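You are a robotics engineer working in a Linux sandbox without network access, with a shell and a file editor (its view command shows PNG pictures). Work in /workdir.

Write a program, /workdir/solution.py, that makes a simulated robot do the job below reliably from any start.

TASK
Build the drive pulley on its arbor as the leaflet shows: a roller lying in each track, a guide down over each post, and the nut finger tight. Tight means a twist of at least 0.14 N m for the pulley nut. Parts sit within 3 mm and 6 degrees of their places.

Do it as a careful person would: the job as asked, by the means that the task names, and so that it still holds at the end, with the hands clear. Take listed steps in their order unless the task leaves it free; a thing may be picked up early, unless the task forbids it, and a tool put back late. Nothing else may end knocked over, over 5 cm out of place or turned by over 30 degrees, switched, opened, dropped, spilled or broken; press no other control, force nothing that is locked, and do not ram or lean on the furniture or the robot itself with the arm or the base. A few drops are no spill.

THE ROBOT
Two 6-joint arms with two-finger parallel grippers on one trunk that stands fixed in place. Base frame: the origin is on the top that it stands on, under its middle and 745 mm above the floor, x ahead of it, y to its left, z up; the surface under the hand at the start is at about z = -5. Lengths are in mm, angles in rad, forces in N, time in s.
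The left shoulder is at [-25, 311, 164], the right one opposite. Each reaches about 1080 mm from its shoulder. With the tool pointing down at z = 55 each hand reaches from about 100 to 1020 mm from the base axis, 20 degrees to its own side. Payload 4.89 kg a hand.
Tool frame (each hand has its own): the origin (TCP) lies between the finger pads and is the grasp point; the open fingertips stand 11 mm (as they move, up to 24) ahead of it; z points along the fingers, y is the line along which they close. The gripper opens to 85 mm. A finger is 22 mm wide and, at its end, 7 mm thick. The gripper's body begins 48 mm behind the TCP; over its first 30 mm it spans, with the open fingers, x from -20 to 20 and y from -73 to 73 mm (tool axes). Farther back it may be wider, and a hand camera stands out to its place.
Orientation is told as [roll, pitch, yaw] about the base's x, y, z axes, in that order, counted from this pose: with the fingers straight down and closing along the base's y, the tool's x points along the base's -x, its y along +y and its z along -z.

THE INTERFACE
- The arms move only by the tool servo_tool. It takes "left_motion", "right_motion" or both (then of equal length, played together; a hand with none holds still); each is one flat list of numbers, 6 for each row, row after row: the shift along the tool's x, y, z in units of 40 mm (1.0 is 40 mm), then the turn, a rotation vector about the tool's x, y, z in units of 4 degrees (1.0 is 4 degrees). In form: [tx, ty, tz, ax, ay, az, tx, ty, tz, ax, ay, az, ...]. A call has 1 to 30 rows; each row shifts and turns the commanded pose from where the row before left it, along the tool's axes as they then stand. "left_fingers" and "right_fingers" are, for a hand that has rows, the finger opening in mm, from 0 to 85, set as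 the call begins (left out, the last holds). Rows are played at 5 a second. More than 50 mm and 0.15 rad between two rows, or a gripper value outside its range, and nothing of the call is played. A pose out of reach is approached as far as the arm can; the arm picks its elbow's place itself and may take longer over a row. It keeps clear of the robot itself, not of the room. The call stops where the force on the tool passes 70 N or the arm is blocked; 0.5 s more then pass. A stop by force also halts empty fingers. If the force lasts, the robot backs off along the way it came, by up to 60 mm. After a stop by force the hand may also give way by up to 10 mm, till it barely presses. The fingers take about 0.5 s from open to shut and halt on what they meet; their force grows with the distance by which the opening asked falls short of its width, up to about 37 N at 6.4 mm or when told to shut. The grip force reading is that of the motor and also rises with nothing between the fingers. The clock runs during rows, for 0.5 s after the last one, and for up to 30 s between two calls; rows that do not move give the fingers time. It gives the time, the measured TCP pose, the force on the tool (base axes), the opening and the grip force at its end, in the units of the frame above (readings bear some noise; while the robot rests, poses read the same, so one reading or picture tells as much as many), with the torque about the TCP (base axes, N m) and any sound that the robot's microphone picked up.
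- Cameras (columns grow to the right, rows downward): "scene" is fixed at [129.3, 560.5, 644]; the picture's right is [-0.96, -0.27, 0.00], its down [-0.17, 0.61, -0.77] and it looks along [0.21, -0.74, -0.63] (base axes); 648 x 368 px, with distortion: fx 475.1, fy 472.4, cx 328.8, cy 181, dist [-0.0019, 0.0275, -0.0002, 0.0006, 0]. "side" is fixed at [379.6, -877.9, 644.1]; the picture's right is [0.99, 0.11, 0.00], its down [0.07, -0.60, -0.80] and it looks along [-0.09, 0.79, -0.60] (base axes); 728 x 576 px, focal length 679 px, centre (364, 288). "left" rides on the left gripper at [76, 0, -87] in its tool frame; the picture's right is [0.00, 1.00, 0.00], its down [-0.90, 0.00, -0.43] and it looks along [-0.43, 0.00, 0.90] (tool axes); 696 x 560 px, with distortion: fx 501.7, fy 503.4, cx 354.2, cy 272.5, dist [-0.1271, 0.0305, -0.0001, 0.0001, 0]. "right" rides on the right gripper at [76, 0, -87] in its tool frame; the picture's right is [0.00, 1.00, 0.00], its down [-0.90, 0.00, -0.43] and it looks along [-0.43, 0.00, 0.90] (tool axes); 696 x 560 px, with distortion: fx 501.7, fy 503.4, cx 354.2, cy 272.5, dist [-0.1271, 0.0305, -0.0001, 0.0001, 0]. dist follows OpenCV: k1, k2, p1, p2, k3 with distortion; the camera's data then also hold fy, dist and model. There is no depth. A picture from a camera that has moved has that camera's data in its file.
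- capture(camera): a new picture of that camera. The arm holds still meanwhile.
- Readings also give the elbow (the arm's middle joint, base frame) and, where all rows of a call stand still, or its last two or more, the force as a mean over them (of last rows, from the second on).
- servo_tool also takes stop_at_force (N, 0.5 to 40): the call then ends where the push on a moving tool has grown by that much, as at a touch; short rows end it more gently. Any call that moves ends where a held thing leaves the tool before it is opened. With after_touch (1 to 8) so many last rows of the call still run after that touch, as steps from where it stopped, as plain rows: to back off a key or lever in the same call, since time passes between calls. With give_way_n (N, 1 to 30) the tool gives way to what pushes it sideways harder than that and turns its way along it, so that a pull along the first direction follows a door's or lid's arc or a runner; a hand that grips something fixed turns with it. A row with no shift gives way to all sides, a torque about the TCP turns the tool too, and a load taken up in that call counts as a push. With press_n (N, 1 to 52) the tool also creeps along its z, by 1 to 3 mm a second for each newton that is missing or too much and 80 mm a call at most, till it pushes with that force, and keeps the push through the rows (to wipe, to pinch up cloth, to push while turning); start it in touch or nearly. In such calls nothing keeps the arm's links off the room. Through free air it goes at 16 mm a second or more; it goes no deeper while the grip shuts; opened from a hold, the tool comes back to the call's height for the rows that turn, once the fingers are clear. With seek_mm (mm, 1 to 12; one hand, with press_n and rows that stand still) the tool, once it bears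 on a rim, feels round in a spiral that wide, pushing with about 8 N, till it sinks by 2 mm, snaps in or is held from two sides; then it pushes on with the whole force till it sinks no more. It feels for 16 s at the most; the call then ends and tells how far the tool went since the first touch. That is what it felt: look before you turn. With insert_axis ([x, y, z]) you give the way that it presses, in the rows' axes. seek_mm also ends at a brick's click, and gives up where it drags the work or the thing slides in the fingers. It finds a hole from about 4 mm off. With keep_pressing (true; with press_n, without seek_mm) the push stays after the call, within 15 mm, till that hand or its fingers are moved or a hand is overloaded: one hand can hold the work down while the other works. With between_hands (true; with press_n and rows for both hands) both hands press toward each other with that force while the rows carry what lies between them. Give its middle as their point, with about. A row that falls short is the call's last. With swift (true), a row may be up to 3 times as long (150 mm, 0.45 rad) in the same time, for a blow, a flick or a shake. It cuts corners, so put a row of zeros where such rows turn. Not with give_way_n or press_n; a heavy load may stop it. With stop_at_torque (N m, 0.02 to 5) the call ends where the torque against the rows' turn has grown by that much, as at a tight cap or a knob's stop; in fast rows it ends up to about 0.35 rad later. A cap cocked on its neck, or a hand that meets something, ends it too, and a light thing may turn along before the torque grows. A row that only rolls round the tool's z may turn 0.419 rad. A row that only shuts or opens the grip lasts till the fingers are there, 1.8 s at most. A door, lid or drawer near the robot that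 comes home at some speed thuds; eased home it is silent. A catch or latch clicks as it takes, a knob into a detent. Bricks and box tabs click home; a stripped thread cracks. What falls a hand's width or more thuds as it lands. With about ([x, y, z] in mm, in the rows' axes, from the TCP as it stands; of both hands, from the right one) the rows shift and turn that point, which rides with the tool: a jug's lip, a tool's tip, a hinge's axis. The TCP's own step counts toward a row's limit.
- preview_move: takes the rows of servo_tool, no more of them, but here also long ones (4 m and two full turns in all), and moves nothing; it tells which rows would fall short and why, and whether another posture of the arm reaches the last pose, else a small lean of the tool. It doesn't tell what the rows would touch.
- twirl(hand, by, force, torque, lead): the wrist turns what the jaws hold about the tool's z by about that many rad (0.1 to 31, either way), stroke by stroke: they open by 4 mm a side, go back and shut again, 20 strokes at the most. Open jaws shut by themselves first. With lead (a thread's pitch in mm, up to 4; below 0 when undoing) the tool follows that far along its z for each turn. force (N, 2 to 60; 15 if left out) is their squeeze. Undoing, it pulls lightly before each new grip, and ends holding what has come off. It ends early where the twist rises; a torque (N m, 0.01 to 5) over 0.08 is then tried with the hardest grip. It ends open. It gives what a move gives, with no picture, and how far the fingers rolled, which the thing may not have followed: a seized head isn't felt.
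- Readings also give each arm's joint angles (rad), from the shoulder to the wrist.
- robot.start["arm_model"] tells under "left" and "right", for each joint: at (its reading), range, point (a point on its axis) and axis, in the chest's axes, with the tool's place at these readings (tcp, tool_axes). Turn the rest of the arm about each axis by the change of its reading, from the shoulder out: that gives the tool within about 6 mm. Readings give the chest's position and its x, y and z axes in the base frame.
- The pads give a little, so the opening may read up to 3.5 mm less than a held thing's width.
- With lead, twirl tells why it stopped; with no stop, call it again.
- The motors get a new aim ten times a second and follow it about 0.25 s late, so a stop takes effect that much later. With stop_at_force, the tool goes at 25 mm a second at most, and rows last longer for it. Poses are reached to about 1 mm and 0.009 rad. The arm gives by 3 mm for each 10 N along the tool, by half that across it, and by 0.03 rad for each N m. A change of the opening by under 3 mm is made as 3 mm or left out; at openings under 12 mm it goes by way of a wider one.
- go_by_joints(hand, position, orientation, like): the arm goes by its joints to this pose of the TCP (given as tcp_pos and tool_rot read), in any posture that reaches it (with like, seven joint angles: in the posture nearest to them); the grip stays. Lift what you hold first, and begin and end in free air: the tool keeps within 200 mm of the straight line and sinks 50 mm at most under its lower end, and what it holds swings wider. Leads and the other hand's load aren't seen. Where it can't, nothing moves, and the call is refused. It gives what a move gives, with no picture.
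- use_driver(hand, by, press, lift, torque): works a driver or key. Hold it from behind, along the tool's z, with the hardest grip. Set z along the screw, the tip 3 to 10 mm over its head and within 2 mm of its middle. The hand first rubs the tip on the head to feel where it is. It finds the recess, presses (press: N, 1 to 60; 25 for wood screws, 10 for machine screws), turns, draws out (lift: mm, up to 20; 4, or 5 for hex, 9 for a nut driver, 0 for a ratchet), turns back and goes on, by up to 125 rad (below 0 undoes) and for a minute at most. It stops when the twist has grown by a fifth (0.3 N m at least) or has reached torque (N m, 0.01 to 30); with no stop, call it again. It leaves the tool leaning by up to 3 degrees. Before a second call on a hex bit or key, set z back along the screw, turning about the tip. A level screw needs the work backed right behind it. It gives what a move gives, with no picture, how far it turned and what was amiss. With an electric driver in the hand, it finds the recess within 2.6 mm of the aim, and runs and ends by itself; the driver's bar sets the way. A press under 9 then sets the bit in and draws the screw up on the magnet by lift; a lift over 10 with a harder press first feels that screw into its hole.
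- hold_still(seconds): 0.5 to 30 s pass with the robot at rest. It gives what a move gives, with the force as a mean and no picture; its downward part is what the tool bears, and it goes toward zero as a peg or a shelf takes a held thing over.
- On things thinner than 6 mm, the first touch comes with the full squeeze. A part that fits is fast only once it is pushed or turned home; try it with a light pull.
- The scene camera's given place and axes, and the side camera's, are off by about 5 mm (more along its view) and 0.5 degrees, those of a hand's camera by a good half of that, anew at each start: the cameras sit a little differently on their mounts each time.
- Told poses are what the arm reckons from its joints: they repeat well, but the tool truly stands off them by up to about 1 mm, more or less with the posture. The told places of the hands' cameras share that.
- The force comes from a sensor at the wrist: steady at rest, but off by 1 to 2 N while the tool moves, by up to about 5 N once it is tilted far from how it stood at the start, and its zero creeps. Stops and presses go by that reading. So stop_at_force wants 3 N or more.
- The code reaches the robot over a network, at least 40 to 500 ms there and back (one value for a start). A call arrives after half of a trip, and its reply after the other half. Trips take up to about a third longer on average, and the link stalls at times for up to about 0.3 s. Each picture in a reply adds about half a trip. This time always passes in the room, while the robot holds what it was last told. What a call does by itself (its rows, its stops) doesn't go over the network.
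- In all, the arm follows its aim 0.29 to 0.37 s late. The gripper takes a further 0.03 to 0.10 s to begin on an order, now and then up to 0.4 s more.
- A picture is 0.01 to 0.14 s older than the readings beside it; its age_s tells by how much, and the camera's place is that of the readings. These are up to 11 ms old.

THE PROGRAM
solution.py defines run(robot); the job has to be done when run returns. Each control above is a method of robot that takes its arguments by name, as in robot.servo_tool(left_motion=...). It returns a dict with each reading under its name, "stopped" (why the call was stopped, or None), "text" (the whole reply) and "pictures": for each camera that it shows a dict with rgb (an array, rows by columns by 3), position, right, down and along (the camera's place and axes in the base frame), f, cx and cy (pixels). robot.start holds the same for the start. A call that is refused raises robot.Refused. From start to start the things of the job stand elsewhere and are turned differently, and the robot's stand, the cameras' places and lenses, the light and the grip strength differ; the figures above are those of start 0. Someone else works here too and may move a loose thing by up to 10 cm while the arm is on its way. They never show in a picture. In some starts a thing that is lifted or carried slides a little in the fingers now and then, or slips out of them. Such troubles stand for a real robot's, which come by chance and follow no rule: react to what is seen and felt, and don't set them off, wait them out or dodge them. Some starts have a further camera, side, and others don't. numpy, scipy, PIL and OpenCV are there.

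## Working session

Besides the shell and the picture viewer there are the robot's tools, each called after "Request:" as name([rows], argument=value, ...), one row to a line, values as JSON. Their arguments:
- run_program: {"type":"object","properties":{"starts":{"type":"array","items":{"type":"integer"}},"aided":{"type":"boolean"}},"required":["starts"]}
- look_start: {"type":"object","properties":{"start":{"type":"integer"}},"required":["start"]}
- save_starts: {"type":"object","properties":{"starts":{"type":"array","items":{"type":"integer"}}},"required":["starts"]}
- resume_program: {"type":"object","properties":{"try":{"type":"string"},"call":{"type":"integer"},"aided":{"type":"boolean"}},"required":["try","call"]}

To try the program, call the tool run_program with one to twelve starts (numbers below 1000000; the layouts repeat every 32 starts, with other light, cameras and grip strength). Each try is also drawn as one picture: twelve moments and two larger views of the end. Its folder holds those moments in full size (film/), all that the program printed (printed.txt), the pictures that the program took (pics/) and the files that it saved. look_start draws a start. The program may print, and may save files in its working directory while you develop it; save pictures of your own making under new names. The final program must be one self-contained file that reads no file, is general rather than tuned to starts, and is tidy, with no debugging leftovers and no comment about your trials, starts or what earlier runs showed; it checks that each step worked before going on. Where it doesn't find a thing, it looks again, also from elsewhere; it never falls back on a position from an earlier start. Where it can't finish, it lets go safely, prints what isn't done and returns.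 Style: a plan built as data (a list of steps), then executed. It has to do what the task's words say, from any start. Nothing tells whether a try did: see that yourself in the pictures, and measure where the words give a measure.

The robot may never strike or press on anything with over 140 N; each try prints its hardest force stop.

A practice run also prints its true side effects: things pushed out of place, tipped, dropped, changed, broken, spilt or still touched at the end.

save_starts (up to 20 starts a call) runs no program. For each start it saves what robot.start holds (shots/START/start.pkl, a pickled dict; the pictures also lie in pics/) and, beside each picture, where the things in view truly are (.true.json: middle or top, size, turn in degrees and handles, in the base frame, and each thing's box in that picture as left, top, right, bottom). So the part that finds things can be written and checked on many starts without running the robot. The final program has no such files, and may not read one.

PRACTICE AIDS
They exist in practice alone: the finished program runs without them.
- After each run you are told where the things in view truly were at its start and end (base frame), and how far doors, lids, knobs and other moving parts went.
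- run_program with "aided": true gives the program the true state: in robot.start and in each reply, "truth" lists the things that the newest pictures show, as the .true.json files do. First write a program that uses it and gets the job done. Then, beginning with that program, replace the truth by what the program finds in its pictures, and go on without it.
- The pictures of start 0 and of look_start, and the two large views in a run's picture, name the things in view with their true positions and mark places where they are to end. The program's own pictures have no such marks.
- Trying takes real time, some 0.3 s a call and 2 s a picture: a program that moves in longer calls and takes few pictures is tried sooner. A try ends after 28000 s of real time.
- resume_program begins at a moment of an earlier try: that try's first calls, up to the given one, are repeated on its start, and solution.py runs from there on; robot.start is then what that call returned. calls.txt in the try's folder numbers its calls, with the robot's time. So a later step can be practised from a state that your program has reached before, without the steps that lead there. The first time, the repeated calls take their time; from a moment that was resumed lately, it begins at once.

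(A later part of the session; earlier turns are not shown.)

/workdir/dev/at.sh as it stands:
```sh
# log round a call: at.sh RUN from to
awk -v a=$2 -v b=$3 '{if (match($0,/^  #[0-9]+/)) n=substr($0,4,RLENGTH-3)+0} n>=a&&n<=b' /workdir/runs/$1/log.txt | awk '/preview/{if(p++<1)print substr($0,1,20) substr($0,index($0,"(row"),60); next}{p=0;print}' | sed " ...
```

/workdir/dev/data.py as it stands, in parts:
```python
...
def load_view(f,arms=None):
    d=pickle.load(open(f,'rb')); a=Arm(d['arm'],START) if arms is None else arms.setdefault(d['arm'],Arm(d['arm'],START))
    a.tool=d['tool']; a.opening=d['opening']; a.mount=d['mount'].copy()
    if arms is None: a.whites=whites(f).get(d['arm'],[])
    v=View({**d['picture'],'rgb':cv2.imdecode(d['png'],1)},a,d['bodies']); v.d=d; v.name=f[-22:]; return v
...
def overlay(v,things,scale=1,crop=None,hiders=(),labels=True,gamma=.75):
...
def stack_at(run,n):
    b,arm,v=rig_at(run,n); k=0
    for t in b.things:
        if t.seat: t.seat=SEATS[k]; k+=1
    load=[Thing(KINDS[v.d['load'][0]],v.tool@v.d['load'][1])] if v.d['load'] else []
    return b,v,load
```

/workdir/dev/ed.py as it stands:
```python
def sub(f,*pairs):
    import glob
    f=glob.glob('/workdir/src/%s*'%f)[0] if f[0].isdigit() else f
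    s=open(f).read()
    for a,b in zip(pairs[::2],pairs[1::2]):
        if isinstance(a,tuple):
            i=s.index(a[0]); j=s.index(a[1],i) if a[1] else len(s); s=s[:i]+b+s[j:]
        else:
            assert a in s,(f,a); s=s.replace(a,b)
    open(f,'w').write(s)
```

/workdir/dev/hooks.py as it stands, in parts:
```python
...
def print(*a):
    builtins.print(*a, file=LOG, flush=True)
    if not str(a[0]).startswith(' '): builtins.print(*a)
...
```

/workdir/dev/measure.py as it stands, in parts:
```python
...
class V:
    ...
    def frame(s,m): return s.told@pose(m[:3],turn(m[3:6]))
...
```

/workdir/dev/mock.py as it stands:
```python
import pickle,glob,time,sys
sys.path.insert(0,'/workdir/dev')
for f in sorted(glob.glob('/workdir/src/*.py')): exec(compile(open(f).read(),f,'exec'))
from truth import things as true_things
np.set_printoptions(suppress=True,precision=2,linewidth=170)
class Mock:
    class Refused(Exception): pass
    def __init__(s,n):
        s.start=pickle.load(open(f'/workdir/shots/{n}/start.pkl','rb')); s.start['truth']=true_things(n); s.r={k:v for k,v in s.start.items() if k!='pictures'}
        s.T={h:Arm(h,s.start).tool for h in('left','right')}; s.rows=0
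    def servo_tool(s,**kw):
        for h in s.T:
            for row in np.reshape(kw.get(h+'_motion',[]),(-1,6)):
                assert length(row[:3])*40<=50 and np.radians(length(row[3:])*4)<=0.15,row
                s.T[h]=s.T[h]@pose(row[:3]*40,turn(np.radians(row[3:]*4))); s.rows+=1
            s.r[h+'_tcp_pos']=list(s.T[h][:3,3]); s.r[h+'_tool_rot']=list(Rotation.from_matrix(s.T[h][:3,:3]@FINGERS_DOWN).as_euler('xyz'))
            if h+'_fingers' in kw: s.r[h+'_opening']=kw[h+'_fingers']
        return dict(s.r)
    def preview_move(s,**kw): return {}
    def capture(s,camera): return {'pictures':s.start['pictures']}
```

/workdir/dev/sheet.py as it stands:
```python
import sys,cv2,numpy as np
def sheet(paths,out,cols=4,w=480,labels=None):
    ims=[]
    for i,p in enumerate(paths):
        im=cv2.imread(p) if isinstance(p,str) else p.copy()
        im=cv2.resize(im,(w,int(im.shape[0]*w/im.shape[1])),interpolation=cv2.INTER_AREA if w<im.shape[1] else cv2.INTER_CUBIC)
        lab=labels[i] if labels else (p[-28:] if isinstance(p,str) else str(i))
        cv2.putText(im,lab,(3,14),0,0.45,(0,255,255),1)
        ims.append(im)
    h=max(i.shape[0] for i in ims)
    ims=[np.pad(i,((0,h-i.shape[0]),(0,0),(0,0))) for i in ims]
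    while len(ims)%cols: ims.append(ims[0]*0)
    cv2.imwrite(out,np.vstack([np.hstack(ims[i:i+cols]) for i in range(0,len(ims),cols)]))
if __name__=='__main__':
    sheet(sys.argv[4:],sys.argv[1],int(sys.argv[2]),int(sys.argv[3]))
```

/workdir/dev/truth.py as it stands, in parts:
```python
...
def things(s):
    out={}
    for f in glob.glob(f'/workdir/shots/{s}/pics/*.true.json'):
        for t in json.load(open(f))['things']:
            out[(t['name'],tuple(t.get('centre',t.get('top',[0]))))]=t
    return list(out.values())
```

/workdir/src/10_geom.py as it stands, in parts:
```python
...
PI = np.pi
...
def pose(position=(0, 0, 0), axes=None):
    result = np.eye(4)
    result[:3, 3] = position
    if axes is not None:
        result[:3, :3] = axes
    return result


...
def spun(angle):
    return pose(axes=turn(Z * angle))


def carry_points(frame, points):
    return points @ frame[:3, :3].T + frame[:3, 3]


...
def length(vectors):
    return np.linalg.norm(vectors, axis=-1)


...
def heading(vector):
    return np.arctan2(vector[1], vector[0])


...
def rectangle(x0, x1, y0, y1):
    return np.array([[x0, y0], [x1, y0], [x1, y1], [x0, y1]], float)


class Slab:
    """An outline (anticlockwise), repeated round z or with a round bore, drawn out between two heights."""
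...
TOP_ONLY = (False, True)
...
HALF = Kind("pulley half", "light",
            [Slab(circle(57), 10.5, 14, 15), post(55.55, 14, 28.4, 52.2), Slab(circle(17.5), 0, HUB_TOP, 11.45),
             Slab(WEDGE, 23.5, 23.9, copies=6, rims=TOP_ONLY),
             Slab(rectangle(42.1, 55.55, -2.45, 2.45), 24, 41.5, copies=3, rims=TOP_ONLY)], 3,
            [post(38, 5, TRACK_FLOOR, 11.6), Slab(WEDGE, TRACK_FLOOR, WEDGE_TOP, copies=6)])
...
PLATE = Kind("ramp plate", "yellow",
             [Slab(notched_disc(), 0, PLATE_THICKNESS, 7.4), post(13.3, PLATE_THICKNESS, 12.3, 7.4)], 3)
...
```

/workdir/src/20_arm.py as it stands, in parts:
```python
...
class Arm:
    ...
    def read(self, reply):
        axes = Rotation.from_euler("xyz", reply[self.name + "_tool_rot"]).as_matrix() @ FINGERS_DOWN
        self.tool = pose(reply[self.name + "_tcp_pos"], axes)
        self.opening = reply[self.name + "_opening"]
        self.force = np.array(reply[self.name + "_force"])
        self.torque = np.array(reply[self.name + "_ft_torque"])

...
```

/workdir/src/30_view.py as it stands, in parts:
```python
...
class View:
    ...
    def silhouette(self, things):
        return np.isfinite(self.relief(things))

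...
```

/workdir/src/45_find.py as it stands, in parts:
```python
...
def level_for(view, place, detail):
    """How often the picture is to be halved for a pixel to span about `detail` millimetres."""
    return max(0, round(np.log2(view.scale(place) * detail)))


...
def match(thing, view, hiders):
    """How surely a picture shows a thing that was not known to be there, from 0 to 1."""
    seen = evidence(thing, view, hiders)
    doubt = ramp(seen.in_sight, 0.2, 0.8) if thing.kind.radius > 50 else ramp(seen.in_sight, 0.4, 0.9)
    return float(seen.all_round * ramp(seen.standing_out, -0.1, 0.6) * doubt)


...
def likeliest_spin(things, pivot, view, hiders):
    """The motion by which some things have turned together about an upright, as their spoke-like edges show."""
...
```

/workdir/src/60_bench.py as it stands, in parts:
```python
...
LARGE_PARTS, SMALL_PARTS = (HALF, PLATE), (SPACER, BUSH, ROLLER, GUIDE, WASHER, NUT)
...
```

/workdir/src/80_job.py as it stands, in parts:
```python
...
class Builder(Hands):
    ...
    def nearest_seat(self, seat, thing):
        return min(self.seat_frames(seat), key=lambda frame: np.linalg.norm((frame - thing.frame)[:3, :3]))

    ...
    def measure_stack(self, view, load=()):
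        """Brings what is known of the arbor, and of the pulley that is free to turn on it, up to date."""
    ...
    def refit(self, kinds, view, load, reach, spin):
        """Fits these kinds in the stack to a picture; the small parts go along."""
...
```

View /tmp/a.png

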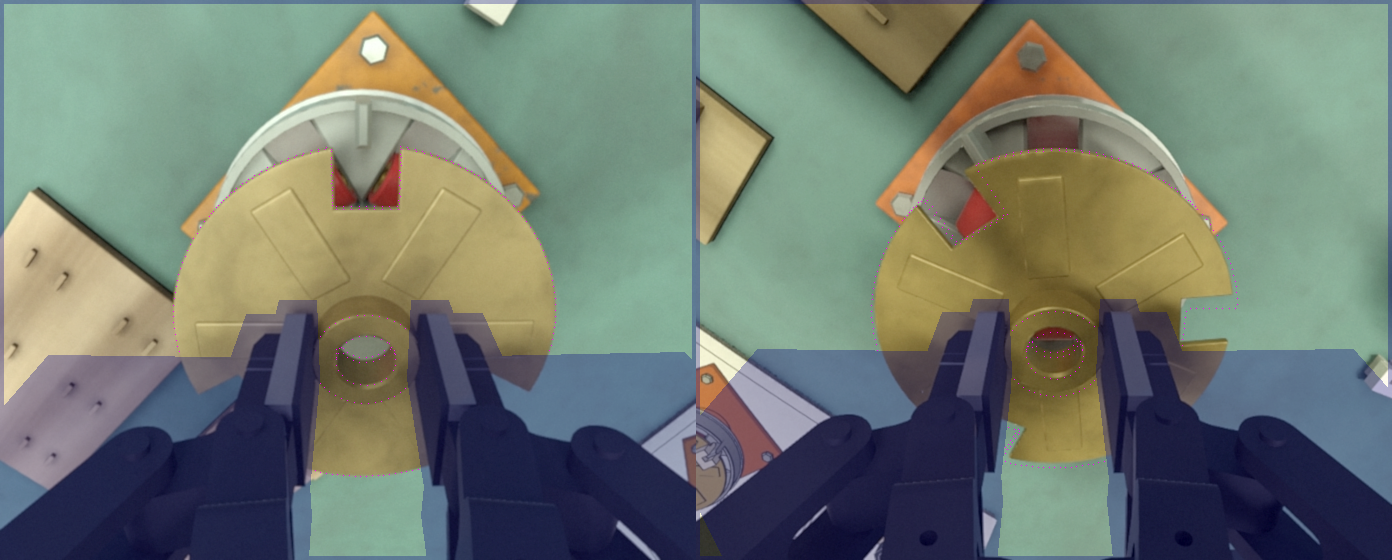

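```bash
cd /workdir/dev; cat > yb2.py <<'E'
from data import *
import multiprocessing as mp
cv2.setNumThreads(1)
L=pickle.load(open('/tmp/yb.pkl','rb'))
L=[x for i,x in enumerate(L) if (9<=x[2]<=12 and (x[3] or x[2]==10)) or i%6==0]
if len(sys.argv)>1: L=[x for x in L if eval(sys.argv[1])]
e=lambda F,y:round(float((np.degrees(heading(F[:3,0]))-30-y+60)%120-60),1)
def one(x):
    r,n,k,load,hy,py=x
    b,v,ld=stack_at(r,n); H,P=b.one(HALF),b.one(PLATE); h0=e(H.frame,hy)
    b.measure_stack(v,ld); return (r[1:3]+r[9:],n,k,bool(load),h0,e(H.frame,hy),e(P.frame,py) if P and P.seat and py is not None else 0)
with mp.Pool(2) as p: R=p.map(one,L,8)
for k in ((3,8),(9,9),(10,10),(11,12),(13,20)):
  for ld in (0,1):
    S=[x for x in R if k[0]<=x[2]<=k[1] and x[3]==ld]
    if S: A=np.array([x[4:] for x in S]); print(k,ld,len(S),'rms',np.sqrt((np.clip(A,-2,2)**2).mean(0)),[(x[0],x[1],*x[4:]) for x in S if max(abs(x[5]),abs(x[6]))>1.6][:9])
E
export OMP_NUM_THREADS=1 OPENBLAS_NUM_THREADS=1; time PYTHONPATH=.:$PYTHONPATH python yb2.py
```

```text
(3, 8) 0 78 rms [0.52 0.37 0.  ] []
(3, 8) 1 50 rms [0.43 0.4  0.  ] []
(9, 9) 0 13 rms [0.55 0.4  0.  ] []
(9, 9) 1 48 rms [0.37 0.63 0.  ] [('2729', 82, 0.9, -2.6, 0)]
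(10, 10) 0 65 rms [0.66 0.54 0.44] [('2718', 97, 8.1, -3.1, -0.1), ('2729', 84, 1.2, 0.9, 4.1), ('2729', 85, 0.9, -4.6, 0.5), ('3040', 103, -0.3, 2.7, 0.2)]
(10, 10) 1 56 rms [0.68 0.85 0.43] [('2715', 126, 0.3, 4.8, 4.5), ('2718', 95, 5.9, -2.9, 0.6), ('2718', 104, 6.1, -5.5, 0.2), ('3040', 112, 2.7, 2.8, 0.4), ('3040', 116, -0.2, 3.6, -0.1), ('3040', 120, -0.4, 4.6, -0.1), ('3040', 124, 6.6, 4.4, -0.2), ('3040', 128, -0.6, 2.7, 0.5)]
(11, 12) 0 25 rms [0.72 0.43 0.75] [('3040', 147, -0.5, -0.6, 5.9), ('3040', 207, -8.7, -0.3, 4.7)]
(11, 12) 1 99 rms [0.44 0.53 0.48] [('2715', 138, 3.5, 5.2, 0.6), ('3040', 146, -0.8, -0.5, 4.8), ('3040', 205, -0.4, -5.7, -0.5), ('3040', 214, -0.3, -5.7, -0.1), ('3040', 230, -0.3, -0.3, 2.5)]
(13, 20) 0 29 rms [0.47 0.48 0.94] [('2528', 99, -0.5, -0.4, -2.8), ('2729', 101, 0.7, 0.6, -1.8)]
(13, 20) 1 14 rms [0.45 0.44 1.24] [('240', 97, -0.3, -0.6, -2.1), ('243', 85, -0.2, 0.6, 1.9), ('2520', 102, -0.8, -0.5, -4.2), ('2727', 93, -0.7, 0.3, -1.9), ('3036', 123, 0.4, 0.3, 1.7)]
real	1m1.794s
user	1m58.725s
sys	0m1.740s
```

```bash
cd /workdir/dev; cat > p8.py <<'E'
from ed import sub
sub('45', ('def likeliest_spin', '    for thing in things:\n        points, tangents = outline'), '''def likeliest_spin(things, span, view, hiders, load):
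    """The motion by which some things have turned together about the first, as their spoke-like edges show."""
    pivot, relief, edges = things[0].place, view.relief(hiders), []
''', '~view.silhouette(hiders), level_for(view, pivot, 0.8)', '~view.silhouette(load), level_for(view, pivot, 0.8)',
'''    return pose(pivot) @ spun(max(np.arange(-52, 53) * 0.02, key=merit) if spokes.any() else 0) @ pose(-pivot)''',
'''    return pose(pivot) @ spun(max(np.linspace(-span, span, 105), key=merit) if spokes.any() else 0) @ pose(-pivot)''')
sub('80', ('        if pulley:\n', '    def refit('), '''        if not pulley:
            return
        self.refit(LARGE_PARTS, view, load, 3.5, 0)
        for part in pulley[1:]:
            part.frame = pose(part.place, self.nearest_seat(part.seat, part)[:3, :3])
        loose = [part for part in pulley if part.kind in LARGE_PARTS and pulley[-1].kind is PLATE]
        for parts, span in [(pulley, PI / 3)] + [([part], PLATE_PLAY) for part in loose]:
            spin = likeliest_spin(parts, span, view, pulley, load)
            for part in parts:
                part.frame = spin @ part.frame
        for reach in (2, 1.2):
            self.refit(LARGE_PARTS, view, load, reach, 0.04)

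''', 'NUT_TORQUE = 0.25\n', 'NUT_TORQUE = 0.25\nPLATE_PLAY = 0.11    # how far the plate can turn against the posts until a guide ties it to them\n')
E
python p8.py; export OMP_NUM_THREADS=1 OPENBLAS_NUM_THREADS=1; time PYTHONPATH=.:$PYTHONPATH python yb2.py
```

```text
(3, 8) 0 78 rms [0.52 0.39 0.  ] []
(3, 8) 1 50 rms [0.43 0.4  0.  ] []
(9, 9) 0 13 rms [0.55 0.4  0.  ] []
(9, 9) 1 48 rms [0.37 0.62 0.  ] []
(10, 10) 0 65 rms [0.66 0.39 0.53] [('2729', 83, 1.7, 1.0, -6.4), ('2729', 84, 1.2, 0.9, 2.0)]
(10, 10) 1 56 rms [0.68 0.61 0.43] [('2715', 126, 0.3, -2.1, 4.9), ('2915', 71, 0.0, -4.4, 0.1), ('3040', 120, -0.4, -2.2, -0.2)]
(11, 12) 0 25 rms [0.72 0.62 0.39] [('3040', 207, -8.7, -1.8, 0.1)]
(11, 12) 1 99 rms [0.44 0.5  0.43] [('2715', 144, 0.2, 0.9, 2.4), ('3040', 214, -0.3, -2.0, -0.0)]
(13, 20) 0 29 rms [0.47 0.46 0.52] []
(13, 20) 1 14 rms [0.45 0.42 0.44] []
real	1m5.145s
user	2m3.769s
sys	0m2.312s
```

```bash
cd /workdir/dev; cat > t.py <<'E'
from data import *
ims=[]
for a in sys.argv[1:]:
    r,n=a.split(':'); b,v,load=stack_at('0%s_start%s'%(r[:2],r[2:]),int(n)); H,P=b.one(HALF),b.one(PLATE)
    b.measure_stack(v,load); c=P.place
    if load: c=min([carry_points(P.frame@spun(k*2*PI/3),45*X) for k in range(3)],key=lambda p:length(p-load[0].place))
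    ims.append(overlay(v,[H,P],crop=(c,25 if load else 65,370),hiders=b.stack+load,labels=False))
sheet(ims,'/tmp/a.png',4,370,sys.argv[1:])
E
./py t.py 2729:83 2715:126 2915:71 3040:120 3040:207 3040:214 2715:144 3040:205
```

```text
(no output)
```

View /tmp/a.png

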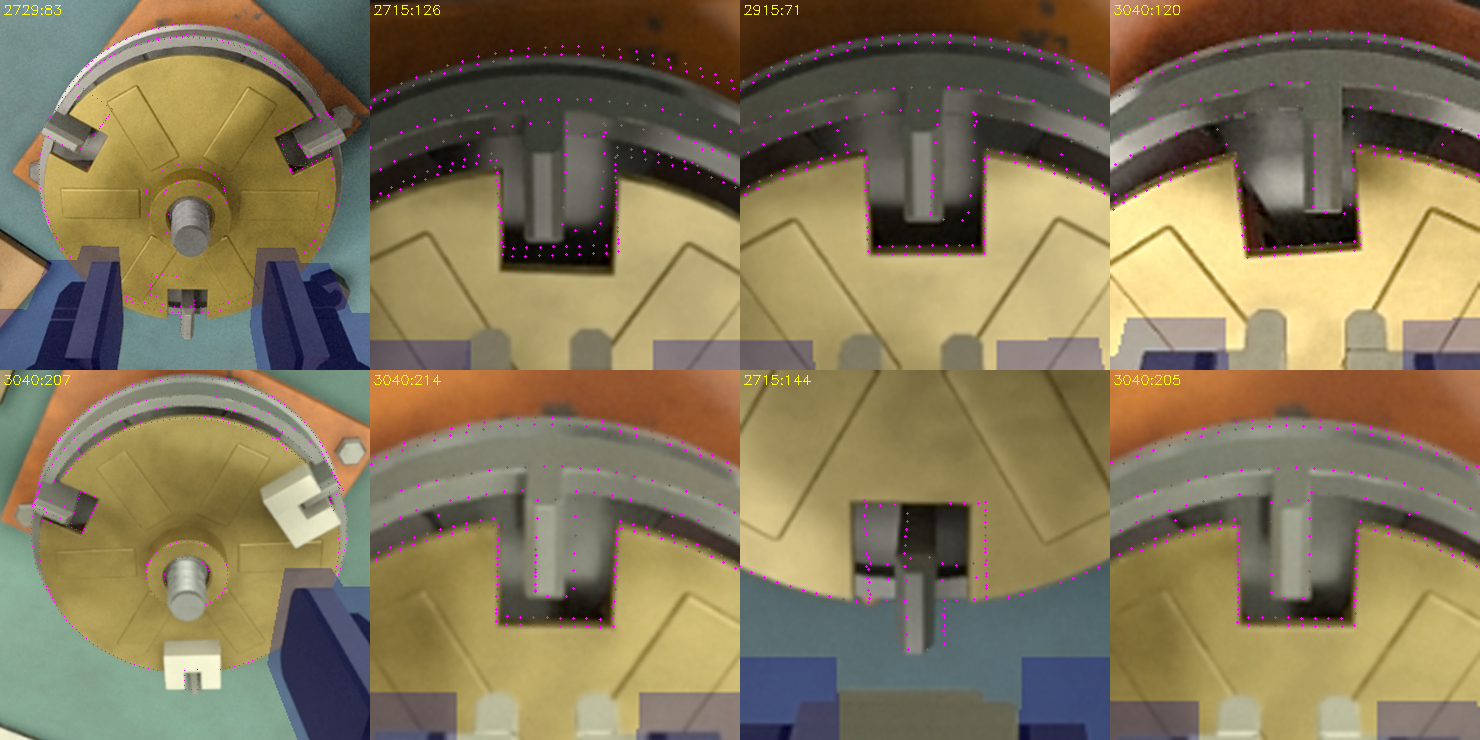

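```bash
cd /workdir/dev; python - <<'E'
from ed import sub
sub('10', '''24, 41.5, copies=3, rims=TOP_ONLY)], 3,''', '''24, 41, copies=3, rims=TOP_ONLY),
             Slab(rectangle(42.1, 55.55, -1.15, 1.15), 42.6, 43, copies=3, rims=TOP_ONLY)], 3,''')
sub('yb2.py', "if len(sys.argv)>1", "L=[x for x in L if x[0] not in('027_start15','027_start29')]\nif len(sys.argv)>1")
E
export OMP_NUM_THREADS=1 OPENBLAS_NUM_THREADS=1; PYTHONPATH=.:$PYTHONPATH python yb2.py; sed -i 's/level_for(view, pivot, 0.8)/level_for(view, pivot, 0.8 if span > 0.5 else 0.3)/' ../src/45_find.py;  PYTHONPATH=.:$PYTHONPATH python yb2.py 'x[2]==10'
```

```text
(3, 8) 0 76 rms [0.48 0.39 0.  ] []
(3, 8) 1 48 rms [0.37 0.35 0.  ] []
(9, 9) 0 12 rms [0.57 0.28 0.  ] []
(9, 9) 1 46 rms [0.35 0.58 0.  ] []
(10, 10) 0 61 rms [0.61 0.31 0.37] []
(10, 10) 1 54 rms [0.68 0.34 0.33] []
(11, 12) 0 24 rms [0.74 0.36 0.49] []
(11, 12) 1 95 rms [0.4  0.42 0.36] [('3040', 214, -0.3, -2.0, -0.0)]
(13, 20) 0 28 rms [0.46 0.42 0.52] []
(13, 20) 1 14 rms [0.45 0.49 0.44] []
(10, 10) 0 61 rms [0.61 0.3  0.36] []
(10, 10) 1 54 rms [0.68 0.34 0.33] []
```

```bash
cd /workdir/dev; sed -i 's/0.8 if span > 0.5 else 0.3/0.8/' ../src/45_find.py; cat > sl.py <<'E'
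from data import *
# all drops: kind, natural?, where released, where it ended
for r in sorted(os.listdir('/workdir/runs')):
    if int(r[:3])<int(sys.argv[1]): continue
    lines=open(f'/workdir/runs/{r}/log.txt').read().split('\n'); kind=pos=None; o=[]
    for l in lines:
        m=re.match(r' > reach_for cpu \S+ ([a-z ]+) \[',l)
        if m: kind=m[1]
        m=re.match(r'  #\d+ servo_tool.*?\[([-0-9., ]+)\] F',l)
        if m: pos=np.array(eval(m[1]))
        m=re.match(r'! #(\d+) v(\d+) (\w+): .*(TEST|left the tool|slipped)',l)
        if m and (m[4]=='TEST')==(sys.argv[2]=='t'):
            d=pickle.load(open('/workdir/runs/%s/v%03d.pkl'%(r,int(m[2])),'rb')); A=[F for k,F,s in d['things'] if k=='arbor'][0][:3,3]
            o.append('%s r%d z%d'%(kind.split()[-1],length((pos-A)[:2]),pos[2]-A[2]-24))
    if o: print(r[1:3]+r[9:],*o,sep=', ',end=' | ')
E
PYTHONPATH=.:$PYTHONPATH python sl.py 22 n; ls ../runs | awk '$0>="022"' | wc -l; cat > t.py <<'E'
from data import *
ims=[];L=[]
for r,ns in (('030_start55',(76,77,78,79)),('030_start42',(143,144,145,146))):
  for n in ns:
    v=load_view('/workdir/runs/%s/v%03d.pkl'%(r,n)); t=[t for t in v.d['truth'] if 'plate' in t['name']][0]
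    ims.append(overlay(v,[],crop=(np.array(t['centre']),90,370))); L.append('%d t%d'%(n,t['tilt']))
sheet(ims,'/tmp/a.png',4,370,L)
E
./py t.py
```

```text
235, weight r80 z85 | 236, ring r198 z62, half r145 z49 | 245, half r224 z131, weight r300 z44, plate r127 z117 | 2511, half r106 z133, weight r98 z98 | 2515, half r10 z85 | 2520, half r241 z108 | 2523, weight r155 z126, guide r87 z123 | 2530, half r171 z126, weight r199 z75 | 254, guide r86 z91 | 257, guide r201 z35, plate r331 z35 | 258, ring r0 z111 | 2610, bush r322 z76, bush r292 z130 | 2717, guide r178 z123 | 2723, bush r44 z130 | 2726, weight r73 z126 | 2729, half r110 z132 | 278, ring r1 z110, ring r1 z33, bush r121 z130 | 2918, weight r138 z126 | 2923, bush r97 z55 | 2939, ring r60 z111, guide r85 z124 | 2965, half r120 z132 | 3023, bush r51 z130, half r273 z131, washer r155 z114 | 3035, weight r92 z127 | 3036, half r202 z51, nut r123 z33 | 3039, half r236 z50, guide r218 z64, guide r189 z63, nut r128 z116 | 3042, bush r146 z129 | 3046, weight r139 z99 | 69
```

View /tmp/a.png

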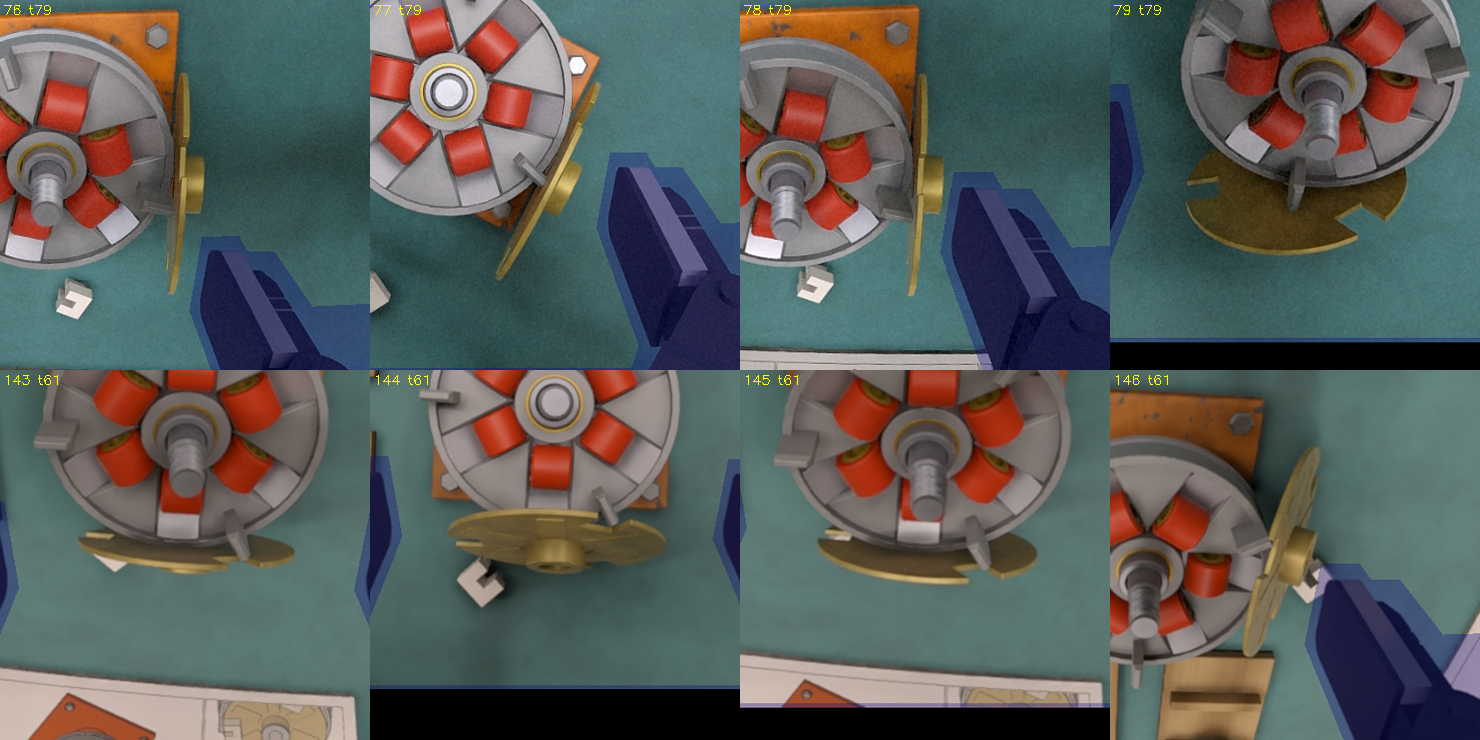

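```bash
cd /workdir/dev; sh at.sh 030_start23 1072 1087 170 | tail -16; sh at.sh 030_start23 1107 1115 170 | tail -9; python vk.py 030_start23 washer 40 370 243 244 245 252 259 266 273 280
```

```text
  view 243 right fetch
 > study washer[ 371 -229   13]0.54
  #1076 right 12 {'right': 85.0} [370.8, -213.3, 105.4] F [-0.5, 1.4, -0.6] o 85.3  
  view 244 right reach_for
 > locate pulley washer [ 370.67 -229.35   12.87] up [-0.   -0.42  0.91] 0.91
  #1079 right 6 {'right': 42.0} [371.1, -198.5, 79.7] F [-0.7, 1.0, -0.8] o 42.0  
  view 245 right reach_for
 > locate pulley washer [ 370.71 -228.99   13.39] up [ 0.01 -0.51  0.86] 0.88
 > reach_for pulley washer [ 370.71 -228.99   13.39] moved [-0.09 -0.47  0.77] [-30.4  -0.2  -0.2] foot 8.6 m 0.88 ('right', (8.2), 42, True)
  #1082 right 3 {'right': 42.0} [370.3, -201.5, 60.2] F [0.2, 0.7, 0.2] o 42.0  
  #1083 right 12 {'saf': 5.0} [370.8, -217.9, 32.0] F [-0.5, 1.1, -0.1] o 42.4  12 : TOUCH 
  #1084 right 3  [371.2, -217.2, 33.7] F [0.0, 1.6, -0.9] o 42.0  
  #1085 right 3 {'right': 21.0} [371.2, -217.0, 33.9] F [-0.8, 1.5, -0.3] o 21.1  
  #1086 right 3 {'right': 42.0} [371.1, -217.0, 33.9] F [-0.6, 1.0, -1.3] o 42.4  
  #1087 right 6  [370.4, -191.6, 76.8] F [-0.9, 0.5, -0.4] o 42.4  
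! #1087 v245 take: the fingers missed the pulley washer
 > locate pulley washer [ 374.14 -219.98    6.39] up [-0.01  0.    1.  ] 0.88
 > reach_for pulley washer [ 374.14 -220.      6.35] moved [ 0.14 -0.05 -5.48] [0.  0.  2.7] foot 8.4 m 0.88 ('right', (2.5), 37, True)
  #1110 right 3 {'right': 37.0} [373.6, -220.5, 60.4] F [-0.9, 2.1, -1.0] o 37.2  
  #1111 right 12 {'saf': 5.0} [374.3, -220.1, 28.2] F [-1.0, 2.2, 0.4] o 37.2  12 : TOUCH 
  #1112 right 3  [374.2, -220.3, 29.3] F [-0.6, 2.0, -0.8] o 37.2  
  #1113 right 3 {'right': 21.0} [375.0, -220.0, 31.5] F [-0.8, 2.2, 5.8] o 21.1  
  #1114 right 3 {'right': 37.0} [374.9, -220.0, 31.6] F [-0.8, 2.2, -1.4] o 37.2  
  #1115 right 6  [374.0, -220.2, 79.0] F [-0.7, 2.1, -1.3] o 37.2  
! #1115 v252 take: the fingers missed the pulley washer
```

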